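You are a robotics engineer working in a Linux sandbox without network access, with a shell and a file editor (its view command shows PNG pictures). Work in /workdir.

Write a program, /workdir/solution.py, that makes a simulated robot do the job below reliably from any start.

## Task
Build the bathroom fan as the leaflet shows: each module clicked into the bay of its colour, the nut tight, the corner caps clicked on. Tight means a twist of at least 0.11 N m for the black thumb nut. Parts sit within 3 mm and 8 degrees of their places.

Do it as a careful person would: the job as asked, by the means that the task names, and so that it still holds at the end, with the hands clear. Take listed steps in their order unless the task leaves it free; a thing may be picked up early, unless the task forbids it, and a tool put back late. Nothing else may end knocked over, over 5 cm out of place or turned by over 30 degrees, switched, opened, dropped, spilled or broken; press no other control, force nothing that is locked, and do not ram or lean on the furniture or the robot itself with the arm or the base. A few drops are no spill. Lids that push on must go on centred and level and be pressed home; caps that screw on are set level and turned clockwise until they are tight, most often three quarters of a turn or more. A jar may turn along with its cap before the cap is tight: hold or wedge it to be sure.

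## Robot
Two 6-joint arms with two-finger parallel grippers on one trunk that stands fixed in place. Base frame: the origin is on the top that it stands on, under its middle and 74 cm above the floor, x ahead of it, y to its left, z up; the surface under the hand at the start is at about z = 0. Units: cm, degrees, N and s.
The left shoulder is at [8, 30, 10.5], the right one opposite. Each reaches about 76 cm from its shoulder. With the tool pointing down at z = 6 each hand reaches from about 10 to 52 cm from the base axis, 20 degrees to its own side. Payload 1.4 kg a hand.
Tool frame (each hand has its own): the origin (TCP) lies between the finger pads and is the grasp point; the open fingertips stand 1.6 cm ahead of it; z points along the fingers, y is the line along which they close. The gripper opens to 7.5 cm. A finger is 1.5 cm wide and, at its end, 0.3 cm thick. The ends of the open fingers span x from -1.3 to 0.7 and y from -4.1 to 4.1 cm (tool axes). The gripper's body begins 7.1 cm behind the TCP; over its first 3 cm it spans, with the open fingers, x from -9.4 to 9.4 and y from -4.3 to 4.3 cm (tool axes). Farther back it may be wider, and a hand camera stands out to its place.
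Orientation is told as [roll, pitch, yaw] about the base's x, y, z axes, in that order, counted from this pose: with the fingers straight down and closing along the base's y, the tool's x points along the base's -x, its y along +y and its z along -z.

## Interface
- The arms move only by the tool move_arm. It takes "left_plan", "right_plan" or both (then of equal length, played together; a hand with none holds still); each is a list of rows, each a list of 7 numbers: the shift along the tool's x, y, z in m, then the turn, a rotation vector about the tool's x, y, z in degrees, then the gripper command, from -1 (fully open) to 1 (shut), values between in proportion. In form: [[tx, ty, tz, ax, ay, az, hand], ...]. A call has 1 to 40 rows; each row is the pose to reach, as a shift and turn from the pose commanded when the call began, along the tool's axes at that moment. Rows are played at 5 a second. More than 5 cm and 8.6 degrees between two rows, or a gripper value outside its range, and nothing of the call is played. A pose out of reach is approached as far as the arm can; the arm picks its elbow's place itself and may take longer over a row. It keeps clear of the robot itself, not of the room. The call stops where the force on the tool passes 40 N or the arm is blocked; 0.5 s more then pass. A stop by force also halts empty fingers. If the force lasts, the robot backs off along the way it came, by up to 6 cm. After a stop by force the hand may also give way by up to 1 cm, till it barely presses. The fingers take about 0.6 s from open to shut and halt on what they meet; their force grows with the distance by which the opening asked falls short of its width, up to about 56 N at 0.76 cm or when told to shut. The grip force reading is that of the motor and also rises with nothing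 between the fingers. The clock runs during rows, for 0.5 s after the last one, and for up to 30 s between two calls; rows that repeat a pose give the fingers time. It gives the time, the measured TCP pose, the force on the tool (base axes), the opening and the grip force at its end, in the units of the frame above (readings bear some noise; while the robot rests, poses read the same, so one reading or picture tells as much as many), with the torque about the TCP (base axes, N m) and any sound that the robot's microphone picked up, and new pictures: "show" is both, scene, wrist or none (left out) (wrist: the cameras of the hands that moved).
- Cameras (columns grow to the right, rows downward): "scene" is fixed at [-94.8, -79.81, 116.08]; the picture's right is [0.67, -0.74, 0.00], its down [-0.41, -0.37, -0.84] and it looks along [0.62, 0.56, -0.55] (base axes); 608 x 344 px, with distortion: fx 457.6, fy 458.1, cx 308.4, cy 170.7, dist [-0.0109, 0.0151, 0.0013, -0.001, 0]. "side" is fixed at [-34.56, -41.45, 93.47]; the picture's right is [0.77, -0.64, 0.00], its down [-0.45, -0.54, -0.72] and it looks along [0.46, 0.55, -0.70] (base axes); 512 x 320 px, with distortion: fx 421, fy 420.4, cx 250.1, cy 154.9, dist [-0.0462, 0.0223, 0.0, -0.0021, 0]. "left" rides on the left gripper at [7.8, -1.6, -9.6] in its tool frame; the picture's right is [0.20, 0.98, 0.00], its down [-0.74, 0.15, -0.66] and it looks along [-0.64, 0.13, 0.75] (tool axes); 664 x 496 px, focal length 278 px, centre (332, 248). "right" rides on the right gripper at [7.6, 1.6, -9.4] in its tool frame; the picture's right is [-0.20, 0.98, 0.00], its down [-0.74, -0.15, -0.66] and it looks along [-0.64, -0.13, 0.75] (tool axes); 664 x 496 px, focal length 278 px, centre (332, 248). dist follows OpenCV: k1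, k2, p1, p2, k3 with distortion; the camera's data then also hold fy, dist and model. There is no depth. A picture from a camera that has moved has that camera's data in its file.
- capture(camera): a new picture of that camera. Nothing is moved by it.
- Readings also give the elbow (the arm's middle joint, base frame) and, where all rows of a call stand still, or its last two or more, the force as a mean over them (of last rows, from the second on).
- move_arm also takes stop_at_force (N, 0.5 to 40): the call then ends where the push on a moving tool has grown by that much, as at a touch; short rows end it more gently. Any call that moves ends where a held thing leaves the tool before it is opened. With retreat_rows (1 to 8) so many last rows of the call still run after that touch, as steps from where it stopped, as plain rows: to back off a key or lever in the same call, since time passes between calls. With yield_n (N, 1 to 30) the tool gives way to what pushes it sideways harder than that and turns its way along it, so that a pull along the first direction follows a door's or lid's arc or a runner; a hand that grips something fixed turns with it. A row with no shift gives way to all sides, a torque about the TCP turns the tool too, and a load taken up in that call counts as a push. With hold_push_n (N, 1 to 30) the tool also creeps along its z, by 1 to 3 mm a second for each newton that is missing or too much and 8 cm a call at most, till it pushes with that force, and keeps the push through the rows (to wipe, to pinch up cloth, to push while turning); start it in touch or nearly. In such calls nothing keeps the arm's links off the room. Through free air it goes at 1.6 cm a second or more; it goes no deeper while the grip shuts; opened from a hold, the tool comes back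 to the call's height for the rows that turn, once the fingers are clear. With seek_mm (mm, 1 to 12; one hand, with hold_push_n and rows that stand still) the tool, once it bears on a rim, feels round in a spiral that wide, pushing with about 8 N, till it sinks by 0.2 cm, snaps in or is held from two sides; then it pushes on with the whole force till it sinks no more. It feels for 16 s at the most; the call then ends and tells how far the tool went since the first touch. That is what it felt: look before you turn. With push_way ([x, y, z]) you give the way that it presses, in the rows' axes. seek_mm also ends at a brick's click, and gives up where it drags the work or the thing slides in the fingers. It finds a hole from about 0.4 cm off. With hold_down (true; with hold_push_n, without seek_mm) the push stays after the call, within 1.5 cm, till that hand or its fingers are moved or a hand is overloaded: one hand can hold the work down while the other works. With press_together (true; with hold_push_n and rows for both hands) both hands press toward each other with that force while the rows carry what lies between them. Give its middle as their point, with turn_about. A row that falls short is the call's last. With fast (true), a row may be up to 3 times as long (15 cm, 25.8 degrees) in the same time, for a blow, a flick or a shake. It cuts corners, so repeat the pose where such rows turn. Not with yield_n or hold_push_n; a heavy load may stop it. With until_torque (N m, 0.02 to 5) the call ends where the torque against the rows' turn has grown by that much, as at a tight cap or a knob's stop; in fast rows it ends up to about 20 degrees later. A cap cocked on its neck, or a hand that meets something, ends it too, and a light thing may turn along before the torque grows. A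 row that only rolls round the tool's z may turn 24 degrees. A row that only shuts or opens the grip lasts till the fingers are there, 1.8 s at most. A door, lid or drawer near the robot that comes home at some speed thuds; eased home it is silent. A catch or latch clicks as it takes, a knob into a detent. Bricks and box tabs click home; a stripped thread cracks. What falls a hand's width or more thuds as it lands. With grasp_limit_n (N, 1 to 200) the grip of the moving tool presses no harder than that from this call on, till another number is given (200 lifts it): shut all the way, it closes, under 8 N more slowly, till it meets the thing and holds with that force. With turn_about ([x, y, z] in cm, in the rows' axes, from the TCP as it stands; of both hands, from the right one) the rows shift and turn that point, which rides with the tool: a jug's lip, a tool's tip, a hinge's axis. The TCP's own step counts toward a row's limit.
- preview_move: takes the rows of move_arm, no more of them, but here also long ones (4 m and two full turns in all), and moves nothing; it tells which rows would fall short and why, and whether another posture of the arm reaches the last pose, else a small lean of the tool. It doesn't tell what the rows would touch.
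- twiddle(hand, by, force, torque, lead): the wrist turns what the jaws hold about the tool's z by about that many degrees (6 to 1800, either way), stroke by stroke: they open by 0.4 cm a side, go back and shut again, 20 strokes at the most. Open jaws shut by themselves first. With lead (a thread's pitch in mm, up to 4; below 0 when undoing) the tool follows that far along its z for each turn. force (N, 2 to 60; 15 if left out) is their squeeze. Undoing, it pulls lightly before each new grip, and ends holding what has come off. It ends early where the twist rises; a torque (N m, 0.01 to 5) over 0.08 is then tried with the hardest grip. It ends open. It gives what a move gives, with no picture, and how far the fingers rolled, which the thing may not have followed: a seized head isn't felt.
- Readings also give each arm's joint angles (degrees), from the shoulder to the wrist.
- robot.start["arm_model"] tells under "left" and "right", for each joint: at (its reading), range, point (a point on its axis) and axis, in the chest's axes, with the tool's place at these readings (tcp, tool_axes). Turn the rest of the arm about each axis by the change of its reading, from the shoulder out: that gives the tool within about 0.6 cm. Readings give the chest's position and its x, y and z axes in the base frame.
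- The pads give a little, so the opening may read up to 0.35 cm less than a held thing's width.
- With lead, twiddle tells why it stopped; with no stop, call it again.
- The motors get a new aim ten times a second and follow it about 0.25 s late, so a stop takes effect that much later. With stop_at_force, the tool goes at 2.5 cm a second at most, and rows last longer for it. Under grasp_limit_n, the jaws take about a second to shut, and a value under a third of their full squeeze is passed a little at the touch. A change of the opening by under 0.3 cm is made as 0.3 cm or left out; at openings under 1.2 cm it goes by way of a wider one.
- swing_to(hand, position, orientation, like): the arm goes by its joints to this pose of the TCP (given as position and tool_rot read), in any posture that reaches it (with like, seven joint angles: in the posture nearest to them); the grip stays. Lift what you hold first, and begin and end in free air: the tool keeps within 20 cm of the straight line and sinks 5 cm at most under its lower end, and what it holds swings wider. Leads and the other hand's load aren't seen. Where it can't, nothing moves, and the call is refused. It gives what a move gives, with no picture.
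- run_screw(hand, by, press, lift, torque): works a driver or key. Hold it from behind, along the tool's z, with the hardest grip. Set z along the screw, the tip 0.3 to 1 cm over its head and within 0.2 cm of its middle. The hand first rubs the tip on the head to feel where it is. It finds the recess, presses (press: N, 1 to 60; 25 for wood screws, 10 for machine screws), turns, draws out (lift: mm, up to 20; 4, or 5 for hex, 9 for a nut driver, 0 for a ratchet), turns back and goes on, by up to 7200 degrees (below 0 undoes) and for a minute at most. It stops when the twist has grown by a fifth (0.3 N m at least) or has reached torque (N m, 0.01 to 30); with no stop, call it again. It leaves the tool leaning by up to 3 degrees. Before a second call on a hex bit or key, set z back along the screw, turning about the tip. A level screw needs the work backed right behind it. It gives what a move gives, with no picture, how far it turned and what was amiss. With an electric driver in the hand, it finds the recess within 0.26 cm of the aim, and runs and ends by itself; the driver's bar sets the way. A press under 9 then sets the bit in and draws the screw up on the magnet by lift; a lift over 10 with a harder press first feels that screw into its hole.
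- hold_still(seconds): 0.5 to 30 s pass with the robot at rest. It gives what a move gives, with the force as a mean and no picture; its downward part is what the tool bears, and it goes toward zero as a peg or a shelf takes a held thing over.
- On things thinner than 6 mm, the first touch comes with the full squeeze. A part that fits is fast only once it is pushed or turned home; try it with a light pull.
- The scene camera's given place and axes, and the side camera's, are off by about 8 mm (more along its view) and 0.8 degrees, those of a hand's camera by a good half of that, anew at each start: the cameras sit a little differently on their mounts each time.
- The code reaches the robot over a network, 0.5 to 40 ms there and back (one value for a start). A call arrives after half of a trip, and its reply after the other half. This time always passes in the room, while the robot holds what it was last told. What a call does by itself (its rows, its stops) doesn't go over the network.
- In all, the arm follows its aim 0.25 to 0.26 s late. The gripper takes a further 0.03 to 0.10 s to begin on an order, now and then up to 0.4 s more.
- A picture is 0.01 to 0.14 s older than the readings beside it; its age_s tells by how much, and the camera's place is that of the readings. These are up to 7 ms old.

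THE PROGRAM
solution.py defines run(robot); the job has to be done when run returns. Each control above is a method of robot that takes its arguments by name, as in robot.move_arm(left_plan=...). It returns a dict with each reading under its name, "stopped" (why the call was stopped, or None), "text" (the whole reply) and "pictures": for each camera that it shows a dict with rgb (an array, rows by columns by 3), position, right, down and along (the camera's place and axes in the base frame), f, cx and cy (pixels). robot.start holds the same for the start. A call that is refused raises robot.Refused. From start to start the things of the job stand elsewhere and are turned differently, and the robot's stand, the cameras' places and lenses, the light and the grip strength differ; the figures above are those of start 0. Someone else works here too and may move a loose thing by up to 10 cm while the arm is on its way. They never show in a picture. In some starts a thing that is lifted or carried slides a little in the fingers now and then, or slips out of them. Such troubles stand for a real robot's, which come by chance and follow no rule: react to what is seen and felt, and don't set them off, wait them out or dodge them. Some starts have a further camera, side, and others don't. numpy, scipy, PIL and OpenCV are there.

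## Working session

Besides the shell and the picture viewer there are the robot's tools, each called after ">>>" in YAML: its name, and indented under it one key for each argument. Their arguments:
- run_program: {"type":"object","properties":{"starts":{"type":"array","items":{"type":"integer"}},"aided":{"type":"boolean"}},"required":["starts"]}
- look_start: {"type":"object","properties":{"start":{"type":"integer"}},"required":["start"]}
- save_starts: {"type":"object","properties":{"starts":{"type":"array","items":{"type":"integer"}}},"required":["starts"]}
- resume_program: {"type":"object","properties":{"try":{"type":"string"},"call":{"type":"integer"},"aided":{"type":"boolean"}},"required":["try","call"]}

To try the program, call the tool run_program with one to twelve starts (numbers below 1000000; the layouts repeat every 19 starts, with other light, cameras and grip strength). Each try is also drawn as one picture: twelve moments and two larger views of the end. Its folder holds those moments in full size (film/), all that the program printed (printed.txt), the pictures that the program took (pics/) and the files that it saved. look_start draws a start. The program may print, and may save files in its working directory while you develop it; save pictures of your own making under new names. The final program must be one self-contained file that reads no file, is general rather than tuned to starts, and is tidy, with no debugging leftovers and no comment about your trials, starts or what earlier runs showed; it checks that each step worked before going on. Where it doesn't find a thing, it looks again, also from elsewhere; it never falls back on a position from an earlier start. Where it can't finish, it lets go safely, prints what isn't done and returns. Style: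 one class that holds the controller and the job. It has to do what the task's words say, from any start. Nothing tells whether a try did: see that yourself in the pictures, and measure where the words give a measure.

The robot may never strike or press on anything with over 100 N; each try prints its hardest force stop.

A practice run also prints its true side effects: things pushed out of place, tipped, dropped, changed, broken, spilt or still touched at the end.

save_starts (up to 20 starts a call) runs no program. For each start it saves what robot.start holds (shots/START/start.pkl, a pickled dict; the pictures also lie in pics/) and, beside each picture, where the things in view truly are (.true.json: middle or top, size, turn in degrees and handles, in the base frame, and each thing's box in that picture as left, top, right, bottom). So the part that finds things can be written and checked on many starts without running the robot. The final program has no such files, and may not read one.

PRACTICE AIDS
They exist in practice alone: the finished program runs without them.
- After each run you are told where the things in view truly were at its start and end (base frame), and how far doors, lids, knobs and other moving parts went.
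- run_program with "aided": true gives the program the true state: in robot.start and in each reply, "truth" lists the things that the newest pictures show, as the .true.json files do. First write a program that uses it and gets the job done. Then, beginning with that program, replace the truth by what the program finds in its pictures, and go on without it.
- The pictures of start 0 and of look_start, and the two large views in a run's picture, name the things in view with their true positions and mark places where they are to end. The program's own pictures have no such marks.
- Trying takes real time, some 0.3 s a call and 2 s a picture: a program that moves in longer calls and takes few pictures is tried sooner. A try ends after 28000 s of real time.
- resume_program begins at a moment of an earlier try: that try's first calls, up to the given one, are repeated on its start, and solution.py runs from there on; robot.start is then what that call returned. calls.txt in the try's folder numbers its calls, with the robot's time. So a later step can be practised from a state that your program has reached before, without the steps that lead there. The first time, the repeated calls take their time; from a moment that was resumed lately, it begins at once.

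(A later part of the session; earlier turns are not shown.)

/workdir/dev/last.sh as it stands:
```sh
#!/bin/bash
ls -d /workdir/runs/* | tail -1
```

```bash
cd /workdir; sed -n '/=====/,$p' $(dev/last.sh)/dev.txt | grep -v '^#' | cut -c1-170 | head -100
```

```text
===== motor 171 ways cost 0.4 tilt 0
held 4.09 vs plan [-0.17 -0.    0.05  0.56  0.17 -0.58]
   touch (0, 0, 0) F [0.1, 0.0, 1.3] at [-0.07 -0.11  1.46 -0.48  0.06 -0.01]  ([26.5, 25.0, 7.0], 88.0, 2, 3.3)
   wiggle F [-0.7, 0.8, -1.9] at [-0.05 -0.02  1.09  0.31 -0.02 -0.09]  ([26.5, 25.0, 6.5], 88.0, 1, 2.9)
   force 2 F [-0.4, -0.7, -0.6] at [-0.02 -0.06 -0.01  0.01  0.07  0.21]  ([26.5, 25.0, 5.4], 88.0, 1, 1.8)
   force 10 F [-0.4, 0.3, 6.1] at [-0.1  -0.05 -0.1   0.01  0.07 -0.09]  ([26.5, 25.0, 5.4], 88.0, 1, 1.8)
===== impeller 1127 ways cost 0.1 tilt 0
held 3.08 vs plan [ 0.16  0.01 -0.01 -0.   -0.39  0.01]
   touch (0, 0, 0) F [-0.2, 1.3, 0.0] at [-0.12 -0.05  2.79  0.21  0.08  0.12]  ([26.4, 25.0, 9.6], 29.0, 0, 8.4)
   force 2 F [-0.4, 0.0, -0.3] at [ 0.03 -0.08 -0.16 -0.16  0.02  0.11]  ([26.5, 24.9, 6.7], 29.0, 0, 5.5)
   force 10 F [1.2, 0.2, 7.5] at [ 0.04 -0.11 -0.22 -0.16  0.02  0.02]  ([26.5, 24.9, 6.7], 29.0, 0, 5.5)
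===== blue 25 ways cost 1.3 tilt 0
held 1.71 vs plan [ 0.02  0.05 -0.29  0.64 -0.08  0.27]
   touch (0.3, 0, 0) F [0.2, 1.0, 3.1] at [ 0.36  0.12  0.33  0.43 -0.38 -0.11]  ([26.5, 18.5, 8.8], -90.0, 1, 7.9)
   wiggle F [0.6, -0.3, 5.4] at [ 0.38  0.12  0.31  0.3  -0.52 -0.71]  ([26.5, 18.5, 8.8], -90.0, 1, 7.9)
   touch (0, -0.2, 0) F [-0.5, 1.0, 3.6] at [ 0.   -0.15  0.33  0.6  -0.39 -0.03]  ([26.2, 18.8, 8.8], -89.0, 1, 7.9)
   wiggle F [-0.1, 0.6, 4.6] at [-0.01 -0.18  0.31  0.27 -0.43 -0.62]  ([26.2, 18.8, 8.8], -90.0, 1, 7.9)
   touch (0.12, 0.12, 0) F [-0.9, 0.9, 2.8] at [ 0.13  0.22  0.33  0.51 -0.14 -0.17]  ([26.6, 18.8, 8.7], -90.0, 2, 7.8)
   wiggle F [1.1, -0.9, 5.4] at [ 0.07  0.24  0.34  0.29  0.13 -0.66]  ([26.6, 18.8, 8.7], -90.0, 2, 7.8)
   touch (0, 0, 4) F [0.7, 0.3, 4.0] at [ 0.16  0.13  0.36  0.45 -0.63  4.14]  ([26.5, 18.8, 8.8], -86.0, 2, 7.9)
   wiggle F [0.1, 0.6, 2.4] at [ 0.02  0.12  0.23  0.2  -0.07  3.56]  ([26.5, 18.9, 8.7], -86.0, 2, 7.8)
   touch (0, 0, 0) F [0.1, 0.6, 1.6] at [ 0.11  0.05  0.19  0.49 -0.43 -0.18]  ([26.5, 18.8, 8.6], -90.0, 3, 7.7)
   force 2 F [2.0, -0.3, 4.2] at [ 0.1   0.05  0.19  0.19 -0.33 -0.06]  ([26.5, 18.8, 8.6], -90.0, 3, 7.7)
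   force 6 F [-1.1, 0.1, 6.2] at [ 0.07  0.07  0.14  0.29 -0.34 -0.17]  ([26.5, 18.8, 8.6], -90.0, 3, 7.7)
   force 9 F [-0.1, 0.3, 10.4] at [ 0.1   0.07  0.1   0.09 -0.24 -0.16]  ([26.5, 18.8, 8.6], -90.0, 2, 7.7)
   force 12 F [0.5, 0.9, 11.5] at [ 0.06  0.09  0.08  0.19 -0.24 -0.16]  ([26.5, 18.8, 8.6], -90.0, 2, 7.7)
   force 16 F [-0.2, 1.0, 16.2] at [ 0.06  0.07  0.03 -0.01 -0.14 -0.15]  ([26.5, 18.8, 8.6], -90.0, 2, 7.7)
   force 22 F [-0.4, 0.9, 18.9] at [ 0.1   0.04 -0.01  0.09 -0.13 -0.15]  ([26.5, 18.8, 8.6], -90.0, 2, 7.7)
   force 30 F [0.3, 0.6, 25.2] at [ 0.05  0.   -0.26 -0.11 -0.04 -0.14]  ([26.5, 18.8, 8.6], -90.0, 3, 7.7)
===== black 21 ways cost 1.3 tilt 0
held 1.71 vs plan [ 0.03  0.06  0.09 -0.07  0.48 -0.95]
   touch (0, 0, 0) F [-0.3, 0.1, -0.3] at [-0.05  0.18 -0.06  0.15 -0.2  -0.26]  ([26.5, 31.1, 8.4], -91.0, 1, 7.5)
   force 2 F [1.5, -0.4, -1.0] at [-0.04  0.2  -0.07  0.15 -0.09 -0.26]  ([26.5, 31.1, 8.4], -91.0, 1, 7.5)
   force 6 F [0.2, -0.1, 4.4] at [-0.07  0.21 -0.14  0.34 -0.1  -0.16]  ([26.5, 31.1, 8.4], -91.0, 1, 7.5)
   force 9 F [-0.1, 0.6, 6.3] at [-0.05  0.22 -0.17  0.25 -0.19  0.04]  ([26.5, 31.1, 8.4], -91.0, 1, 7.5)
   force 12 F [-0.3, -0.6, 9.8] at [-0.02  0.2  -0.19  0.44  0.01 -0.26]  ([26.5, 31.1, 8.4], -91.0, 1, 7.5)
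   force 16 F [1.4, 0.4, 14.4] at [-0.02  0.2  -0.22  0.44 -0.09 -0.16]  ([26.5, 31.1, 8.4], -91.0, 1, 7.5)
  #125 move_arm: heard: snap
   force 22 F [1.0, 0.7, 18.3] at [-0.08  0.2  -0.37  0.25 -0.09 -0.06]  ([26.5, 31.1, 8.3], -91.0, 1, 7.4)
   force 30 F [0.3, 0.6, 24.2] at [-0.02  0.21 -0.41  0.35  0.13 -0.15]  ([26.5, 31.1, 8.3], -91.0, 0, 7.4)
===== orange 29 ways cost 1.2 tilt 0
held 3.11 vs plan [-0.03  0.03  0.06  0.27 -0.25 -0.43]
   touch (0, 0, 0) F [0.1, -0.5, 9.2] at [-0.02 -0.12  0.71 -1.03  0.21  0.09]  ([20.5, 25.1, 8.7], 90.0, 3, 7.8)
   wiggle F [-0.4, 1.5, 7.7] at [-0.07 -0.11  0.71 -0.73  0.45 -0.31]  ([20.5, 25.1, 8.7], 90.0, 2, 7.8)
   force 2 F [-0.5, -0.4, 9.5] at [-0.03 -0.12  0.7  -0.94  0.21  0.09]  ([20.5, 25.1, 8.7], 90.0, 2, 7.8)
   force 6 F [-1.1, -0.1, 12.6] at [-0.03 -0.12  0.68 -1.04  0.2   0.18]  ([20.5, 25.1, 8.7], 90.0, 3, 7.8)
   force 9 F [-0.3, -0.3, 16.1] at [-0.   -0.11  0.66 -1.03  0.42  0.18]  ([20.5, 25.1, 8.7], 90.0, 3, 7.8)
   force 12 F [-1.7, -0.2, 15.2] at [-0.   -0.12  0.65 -1.14  0.08  0.28]  ([20.5, 25.1, 8.7], 90.0, 3, 7.8)
   force 16 F [-0.6, -1.1, 21.4] at [ 0.03 -0.12  0.6  -1.14 -0.12  0.29]  ([20.5, 25.1, 8.7], 90.0, 3, 7.8)
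   force 22 F [-1.6, -3.0, 25.9] at [ 0.07 -0.1   0.47 -0.73 -0.2   0.2 ]  ([20.5, 25.1, 8.7], 90.0, 3, 7.8)
   force 30 F [-0.4, 0.5, 30.2] at [ 0.09  0.07  0.29 -0.44 -0.2   0.31]  ([20.6, 25.1, 8.7], 90.0, 3, 7.8)
===== green 35 ways cost 0.9 tilt 0
held 1.68 vs plan [-0.09  0.07 -0.07 -0.16 -0.19 -1.15]
   touch (0.3, 0, 0) F [-0.4, -0.6, 3.7] at [ 0.4   0.12  0.27  0.65 -0.36  0.04]  ([32.6, 24.7, 8.8], -92.0, 0, 7.9)
   wiggle F [-2.1, 1.2, 2.4] at [ 0.46  0.02  0.28 -0.26 -0.28 -0.55]  ([32.6, 24.7, 8.8], -92.0, 1, 7.9)
   touch (0, -0.2, 0) F [-1.3, 0.4, 1.6] at [ 0.01 -0.07  0.3   0.53 -0.08 -0.05]  ([32.4, 24.9, 8.7], -92.0, 0, 7.9)
   wiggle F [-0.2, -0.4, 2.7] at [ 0.07 -0.3   0.27 -0.29 -0.31 -0.72]  ([32.3, 25.0, 8.7], -92.0, 1, 7.9)
   touch (0.12, 0.12, 0) F [-1.0, -0.1, 0.6] at [ 0.11  0.1   0.01 -0.13  0.01 -0.  ]  ([32.7, 25.0, 8.4], -91.0, 1, 7.5)
   touch (0, 0, 4) F [-2.1, 0.6, 1.0] at [ 0.04  0.14  0.25  0.27 -0.31  3.6 ]  ([32.6, 24.9, 8.7], -88.0, 1, 7.8)
   wiggle F [0.7, 0.0, 2.2] at [ 0.05  0.13 -0.02 -0.03  0.09  3.38]  ([32.6, 25.0, 8.4], -88.0, 1, 7.5)
   touch (0, 0, 0) F [-1.8, 0.8, 2.0] at [ 0.14  0.02  0.31  0.34 -0.08 -0.17]  ([32.5, 24.9, 8.7], -91.0, 1, 7.9)
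   wiggle F [0.6, -1.3, 4.3] at [ 0.08 -0.08  0.31 -0.17 -0.1  -0.46]  ([32.4, 25.0, 8.7], -92.0, 1, 7.9)
   force 2 F [-0.1, -0.7, 3.1] at [ 0.04 -0.09  0.31  0.04 -0.18  0.04]  ([32.4, 25.0, 8.7], -91.0, 1, 7.9)
   force 6 F [-1.4, 0.0, 6.0] at [ 0.12 -0.14  0.24 -0.16 -0.28 -0.05]  ([32.4, 25.0, 8.7], -91.0, 1, 7.9)
   force 9 F [0.3, -0.8, 9.9] at [ 0.13 -0.15  0.22 -0.17 -0.39 -0.15]  ([32.4, 25.0, 8.7], -91.0, 1, 7.9)
   force 12 F [-0.6, -0.1, 12.8] at [ 0.07 -0.16  0.17 -0.17 -0.39 -0.05]  ([32.4, 25.0, 8.7], -91.0, 1, 7.9)
   force 16 F [-1.0, -0.3, 15.2] at [ 0.13 -0.17  0.11 -0.17 -0.39 -0.15]  ([32.4, 25.0, 8.7], -91.0, 1, 7.9)
   force 22 F [0.1, 0.2, 21.0] at [ 0.25 -0.21  0.06 -0.37 -0.48 -0.24]  ([32.4, 25.0, 8.7], -91.0, 1, 7.9)
   force 30 F [0.6, 0.3, 25.8] at [ 0.19 -0.39 -0.36 -1.26 -0.37 -0.23]  ([32.4, 25.0, 8.7], -91.0, 1, 7.9)
===== grille 360 ways cost 0.4 tilt 0
held 3.78 vs plan [ 0.01  0.03 -0.08 -0.15 -0.02 -0.24]
   touch (0, 0, 0) F [0.3, -0.6, -1.8] at [-0.06 -0.1   0.91 -0.21  0.25  0.12]  ([26.6, 25.0, 10.4], -90.0, 1, 8.4)
   force 2 F [-0.3, 0.2, 1.3] at [ 0.01 -0.07  0.18  0.08 -0.09  0.11]  ([26.6, 25.0, 9.7], -90.0, 0, 7.8)
   force 6 F [-0.4, 0.1, 4.9] at [-0.02 -0.08  0.08  0.03  0.11  0.11]  ([26.5, 25.0, 9.6], -90.0, 1, 7.6)
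   force 9 F [-1.0, 0.3, 6.3] at [-0.   -0.08  0.05  0.03  0.12  0.11]  ([26.5, 25.0, 9.6], -90.0, 1, 7.6)
   force 12 F [-0.3, -0.3, 10.5] at [-0.08 -0.04  0.04 -0.06  0.07  0.22]  ([26.5, 25.0, 9.6], -90.0, 1, 7.6)
   force 16 F [-1.8, 0.5, 11.8] at [-0.01 -0.03 -0.07  0.03  0.1  -0.09]  ([26.6, 24.9, 9.5], -90.0, 0, 7.6)
   force 22 F [-1.6, 0.4, 16.9] at [-0.05 -0.02 -0.14  0.03  0.1   0.01]  ([26.6, 24.9, 9.5], -90.0, 0, 7.6)
   force 30 F [-3.6, 0.4, 23.1] at [-0.02 -0.03 -0.4  -0.19  0.15 -0.08]  ([26.6, 24.9, 9.5], -90.0, 0, 7.6)
===== cap 686 ways cost 1.5 tilt 0
held 1.48 vs plan [ 0.01 -0.01  0.1  -0.21 -0.43  0.18]
   touch (0, 0, 0) F [-3.2, -1.1, -2.0] at [-0.07 -0.03  0.74 -0.06  0.08  0.25]  ([19.9, 31.5, 11.3], -30.0, 1, 10.6)
   force 2 F [-1.4, 0.3, 0.4] at [-0.07 -0.01  0.09  0.01  0.01  0.35]  ([19.9, 31.6, 10.7], -29.0, 1, 9.9)
   force 6 F [-0.9, 0.2, 5.2] at [-0.04 -0.01  0.05  0.15  0.02  0.04]  ([19.9, 31.6, 10.6], -30.0, 1, 9.9)
  #258 move_arm: heard: snap
   force 9 F [-1.5, -1.0, 5.8] at [-0.1   0.04 -0.07 -0.09  0.06  0.05]  ([19.9, 31.6, 10.5], -30.0, 1, 9.8)
   force 12 F [-0.4, 0.8, 11.0] at [-0.06 -0.   -0.08 -0.37  0.2  -0.05]  ([19.9, 31.6, 10.5], -30.0, 1, 9.8)
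   force 16 F [-1.0, 0.2, 13.2] at [-0.09  0.04 -0.1  -0.01  0.29 -0.06]  ([19.9, 31.6, 10.5], -30.0, 1, 9.8)
   force 22 F [-0.8, 0.2, 18.3] at [-0.09  0.04 -0.15 -0.01  0.14  0.04]  ([19.9, 31.6, 10.5], -30.0, 1, 9.8)
   force 30 F [-0.7, -0.7, 24.1] at [-0.1   0.06 -0.28  0.14  0.29 -0.06]  ([19.9, 31.6, 10.5], -30.0, 0, 9.8)
===== cap 1068 ways cost 1.5 tilt 0
held 1.48 vs plan [ 0.   -0.01 -0.12 -0.31 -0.71 -0.  ]
   touch (0, 0, 0) F [-1.0, 0.2, 1.7] at [-0.07 -0.08  0.98 -0.5   0.4  -0.04]  ([20.1, 18.2, 11.5], 90.0, 1, 10.8)
   wiggle F [-0.6, -0.7, 1.0] at [ 0.02  0.03  0.58  0.59 -0.2  -0.41]  ([20.0, 18.3, 11.0], 90.0, 2, 10.3)
   force 2 F [-1.4, -0.2, 1.8] at [ 0.03  0.03  0.16 -0.08  0.27  0.17]  ([20.0, 18.3, 10.6], 90.0, 1, 9.9)
   force 6 F [-0.6, 0.6, 6.5] at [ 0.01  0.02  0.12 -0.08  0.12  0.17]  ([20.0, 18.3, 10.6], 90.0, 1, 9.9)
  #282 move_arm: heard: snap
   force 9 F [-0.6, -0.6, 8.6] at [ 0.06  0.   -0.01  0.07  0.14  0.17]  ([19.9, 31.6, 10.5], -30.0, 0, 9.8)
   force 12 F [-0.7, 0.6, 11.1] at [ 0.02  0.04 -0.02 -0.01  0.05  0.07]  ([19.9, 31.6, 10.5], -30.0, 0, 9.8)
   force 16 F [-1.2, 1.3, 13.2] at [ 0.05  0.01 -0.05 -0.16 -0.1   0.16]  ([19.9, 31.6, 10.5], -30.0, 0, 9.8)
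```

```bash
cd /workdir && ls && wc -l src/* dev/* && cat src/a_head.py src/a_init.py
```

```text
dev
layouts.txt
pics
runs
shots
solution.py
src
start0
viz
   175 src/a_head.py
     8 src/a_init.py
   361 src/b_arm.py
   387 src/c_see.py
    85 src/d_find.py
   146 src/e_job.py
    74 dev/aid.py
    27 dev/base.py
     9 dev/build.py
    48 dev/cal0.py
    15 dev/crop.py
    46 dev/ex2.py
    25 dev/ex3.py
    26 dev/ex4.py
    28 dev/ex5.py
     8 dev/ex6.py
    18 dev/ex7.py
    10 dev/ex8.py
    15 dev/ex9.py
    21 dev/fit_cal.py
    21 dev/fit_fing.py
    64 dev/fit_fing2.py
    72 dev/fit_housing.py
    19 dev/fit_parts.py
    20 dev/fit_parts2.py
    36 dev/geo.py
     2 dev/go.sh
    36 dev/hous.pkl
    80 dev/kin.py
     2 dev/last.sh
    10 dev/load.py
    12 dev/main.py
    18 dev/mont.py
    56 dev/prep.py
    46 dev/res.py
    60 dev/shapefit.py
    46 dev/spy.py
    10 dev/t1.py
    23 dev/v1.py
     6 dev/v2.py
    26 dev/v3.py
  2197 total
"""Builds the bathroom fan: motor, impeller, nut, four modules, grille, four caps.

Lengths are in cm, angles in degrees and forces in N. A pose is a 4 x 4 matrix. A twist is a shift and
a rotation vector along the world's axes. A part's origin is the middle of its underside. A posture is
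the six joint angles as the motors read them, signed alike for both arms.
"""
import itertools
from types import SimpleNamespace as Record

import cv2
import numpy as np
from scipy.spatial import ConvexHull
from scipy.spatial.transform import Rotation

# The robot.
UPPER_ARM, FOREARM, WRIST, TOOL = 26.4, (-6.0, 24.5), 7.4, (4.4, 0.0, 16.63)
STIFFNESS = np.array([80.0, 80.0, 80.0, 10.0, 10.0, 10.0])      # N m per radian
FULL_OPENING = 7.5
FINGERS_DOWN = np.diag([-1.0, 1.0, -1.0, 1.0])
FINGER_FRONT = np.array([[0.65, 0.25, 1.55], [0.68, 0.72, -1.13], [0.68, 2.25, -4.8]])
FINGER_BACK = np.array([[-0.62, 0.0, 1.5], [-2.2, 0.0, -0.5], [-2.95, 0.0, -2.5], [-3.95, 0.0, -5.0]])
# Balls (x, y, z, radius) that cover a finger, counted from its pad, and the rest of the hand.
FINGER_BALLS = np.array(
    [[0.45, 0.12, 1.35, 0.22], [-0.45, 0.12, 1.3, 0.22], [0.35, 0.2, 0.5, 0.35], [-1.0, 0.2, 0.5, 0.35],
     [0.25, 0.3, -0.5, 0.45], [-1.7, 0.3, -0.6, 0.45], [0.1, 0.5, -1.9, 0.6], [-2.1, 0.5, -2.0, 0.6],
     [-0.2, 0.8, -3.5, 0.95], [-2.4, 0.8, -3.6, 0.95], [-0.4, 1.2, -5.4, 1.25], [-2.9, 1.2, -5.6, 1.25],
     [-5.4, 1.2, -7.0, 1.25]])
HAND_BALLS = np.array(
    [[x, y, -8.4, 1.6] for x in (-1.0, -4.4, -7.8) for y in (-3.2, 0.0, 3.2)]
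    + [[-4.4, 0.0, -11.2, 3.2], [-4.4, 0.0, -14.5, 3.2], [3.0, 0.0, -11.0, 1.6]])
# Balls on the links: (number of the joint that carries it, x, y, z, radius).
LINK_BALLS = np.array(
    [[1, 0, 0, 8, 3.4], [1, 0, 0, 14, 3.4], [1, 0, 0, 20, 3.6], [2, 0, 0, 0, 4.6], [2, -5.5, 0, 6, 3.8],
     [2, -6, 0, 12, 3.2], [2, -6, 0, 18, 3.2], [2, -6, 0, 24.5, 3.9], [3, 3.5, 0, -3, 3.0],
     [3, 5.5, 0, -7.4, 3.2], [3, 0, 0, -7.4, 3.2]])
# What is unknown about an arm: base shift and tilt, joint offsets, sag, camera shift and turn.
ARM_DOUBT = np.array([1.2, 1.2, 0.8, 0.4, 0.4] + [1.0, 1.5, 1.5, 3.0, 2.5, 2.0] + [0.5] * 3
                     + [0.35] * 3 + [0.35] * 3)
JOINT_PLAY = np.array([0.17, 0.1, 0.12, 0.18, 0.22, 0.22])

# The map of the table: its corner, its cells along x and y, and their size.
MAP_CORNER, MAP_SHAPE, CELL = np.array([-36.0, -96.0]), (448, 768), 0.25

# The fan. "half" and "radius" give a part's outline, "nip" the height of the fingertips on it.
PLATE, WELL, BAY_WALL, PIN_TOP, CUP_RIM, PIN = 7.3, 4.6, 7.8, 10.8, 3.5, 6.59
CORNERS = np.array([[-1, -1], [1, -1], [1, 1], [-1, 1]])
BAYS = {"blue": (6.12, 0.0), "black": (-6.12, 0.0), "orange": (0.0, -6.12), "green": (0.0, 6.12)}
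KINDS = {
    "motor": Record(half=(0, 0), radius=2.06, top=3.6, nip=2.5, folds=2, entry=3.5, seat=1.8),
    "impeller": Record(half=(0, 0), radius=1.61, top=2.4, nip=1.5, folds=24, entry=9.0, seat=5.5),
    "nut": Record(half=(0, 0), radius=1.1, top=1.4, nip=0.4, folds=24, entry=9.0, seat=7.9),
    "blue": Record(half=(0.9, 1.2), radius=0.0, top=1.7, nip=0.75, folds=2, entry=7.8, seat=7.3),
    "black": Record(half=(0.9, 1.45), radius=0.0, top=1.7, nip=0.75, folds=2, entry=7.8, seat=7.3),
    "orange": Record(half=(1.6, 0.9), radius=0.0, top=1.7, nip=0.75, folds=2, entry=7.8, seat=7.3),
    "green": Record(half=(2.1, 0.9), radius=0.0, top=1.7, nip=0.75, folds=2, entry=7.8, seat=7.3),
    "grille": Record(half=(0, 0), radius=1.95, top=3.8, nip=2.65, folds=4, entry=8.8, seat=7.3),
    "cap": Record(half=(0, 0), radius=0.8, top=1.4, nip=0.4, folds=24, entry=10.8, seat=9.6),
}
GRILLE_FACE, SHAFT_TOP, COPPER_BAND = 2.3, 7.2, (1.11, 2.465)
LUG = Record(middle=2.21, half=np.array([0.2, 0.2]), top=1.5)
BAY_COLOURS = {"blue": (0.12, 0.3, 0.6), "black": (0.08, 0.08, 0.08), "orange": (1.0, 0.5, 0.1), "green": (0.15, 0.48, 0.15)}
ORDER = ["motor", "impeller", "nut", "blue", "black", "orange", "green", "grille"] + ["cap"] * 4
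# Upright blocks (x, y, half x, half y, radius, top) that make up a thing.
BLOCKS = {name: [(0, 0, *kind.half, kind.radius, kind.top)] for name, kind in KINDS.items()}
BLOCKS["motor"] += [(0, 0, 0, 0, 0.35, SHAFT_TOP)]
BLOCKS["impeller"] += [(0, 0, 0, 0, 4.3, 1.4)]
BLOCKS["grille"] += [(0, 0, 8, 8, 0, GRILLE_FACE)]
BLOCKS["housing"] = ([(0, 0, 9, 9, 0, PLATE), (0, 0, 12, 1.5, 0, 0.6)]
                     + [(*xy, 0, 0, 0.8, 9.3) for xy in PIN * CORNERS]
                     + [(*xy, 0, 0, 0.4, PIN_TOP) for xy in PIN * CORNERS])


def shift(x=0.0, y=0.0, z=0.0):
    """The pose, or array of poses, that shifts by so much."""
    way = np.stack(np.broadcast_arrays(x, y, z), -1)
    pose = np.tile(np.eye(4), way.shape[:-1] + (1, 1))
    pose[..., :3, 3] = way
    return pose


def turn(axis, degrees):
    """The pose, or array of poses, that turns about the axis "x", "y" or "z"."""
    angle = np.radians(degrees)
    i, j = {"x": (1, 2), "y": (2, 0), "z": (0, 1)}[axis]
    pose = np.tile(np.eye(4), np.shape(angle) + (1, 1))
    pose[..., i, i] = pose[..., j, j] = np.cos(angle)
    pose[..., j, i], pose[..., i, j] = np.sin(angle), -np.sin(angle)
    return pose


def carried(pose, points):
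    """The points as a pose, or each of an array of poses, carries them."""
    return points @ np.swapaxes(pose[..., :3, :3], -1, -2) + pose[..., None, :3, 3]


def twisted(pose, twist):
    """The pose shifted, and turned about its own origin."""
    result = pose.copy()
    result[:3, :3] = Rotation.from_rotvec(twist[3:], degrees=True).as_matrix() @ pose[:3, :3]
    result[:3, 3] += twist[:3]
    return result


def twist_between(start, end):
    spin = Rotation.from_matrix(end[:3, :3] @ start[:3, :3].T).as_rotvec(degrees=True)
    return np.r_[end[:3, 3] - start[:3, 3], spin]


def hinge_twists(axes, pivots, point):
    """As columns, the twists at a point for one degree about each of these axes."""
    return np.vstack([np.radians(np.cross(axes, point - pivots)).T, np.transpose(axes)])


def heading(pose):
    return np.degrees(np.arctan2(pose[1, 0], pose[0, 0]))


def slant(pose):
    return np.degrees(np.arccos(np.clip(pose[2, 2], -1, 1)))


def upright(pose):
    return shift(*pose[:3, 3]) @ turn("z", heading(pose))


def grid(*axes):
    """All combinations of the values, as one flat array for each axis."""
    return [values.ravel() for values in np.meshgrid(*axes, indexing="ij")]


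def span(reach, step):
    """Evenly spaced values from -reach to reach, zero among them."""
    count = int(np.ceil(reach / step))
    return np.linspace(-reach, reach, 2 * count + 1)


def line(start, end, count, sign=0, trim=0.15):
    """Edge samples (point, tangent, sign); the sign is 1 where it is brighter to the edge's right."""
    start, way = np.array(start, float), np.subtract(end, start)
    points = start + way * np.linspace(trim, 1 - trim, count)[:, None]
    return np.hstack([points, np.tile(np.r_[way / np.linalg.norm(way), sign], (count, 1))])


def arc(centre, radius, count, sign=0, middle=0.0, reach=np.pi):
    """Edge samples on a level circle, anticlockwise, within so many radians of a direction."""
    angle = middle + reach * ((2 * np.arange(count) + 1) / count - 1)
    outward = np.stack([np.cos(angle), np.sin(angle), np.zeros(count)], 1)
    return np.hstack([centre + radius * outward, np.cross([0, 0, 1], outward), np.full((count, 1), sign)])


def sides(centre, half, z):
    """The four sides of a level rectangle, anticlockwise, as (start, end, outward normal)."""
    for a, b in zip(CORNERS, np.roll(CORNERS, -1, 0)):
        yield np.r_[centre + a * half, z], np.r_[centre + b * half, z], np.r_[(a + b) / 2, 0]


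def block_corners(block, bottom=0.0):
    x, y, half_x, half_y, radius, top = block
    outline = arc([x, y, 0], radius, 16)[:, :2] if radius else [x, y] + CORNERS * [half_x, half_y]
    return np.array([[*point, z] for point in outline for z in (bottom, top)])


def hull_planes(points):
    return np.unique(ConvexHull(points).equations.round(5), axis=0)


class FanBuilder:
    """The controller of both arms and the job."""

    class Stuck(Exception):
        """The job can't go on."""

    class Setback(Exception):
        """A step has failed and may be tried again."""

    def __init__(self, robot):
        self.robot = robot
        self.estimate = np.zeros(3 + 2 * len(ARM_DOUBT))
        self.covariance = np.diag(np.r_[[1e3] * 3, ARM_DOUBT ** 2, ARM_DOUBT ** 2])
        self.sightings = []
        self.housing = Record(kind="housing", pose=None, fitted=False)
        self.parts = [Record(kind=kind, pose=None, fitted=False, seat=None) for kind in ORDER]
        self.arms = [self.describe_arm(name, number) for number, name in enumerate(("left", "right"))]
```

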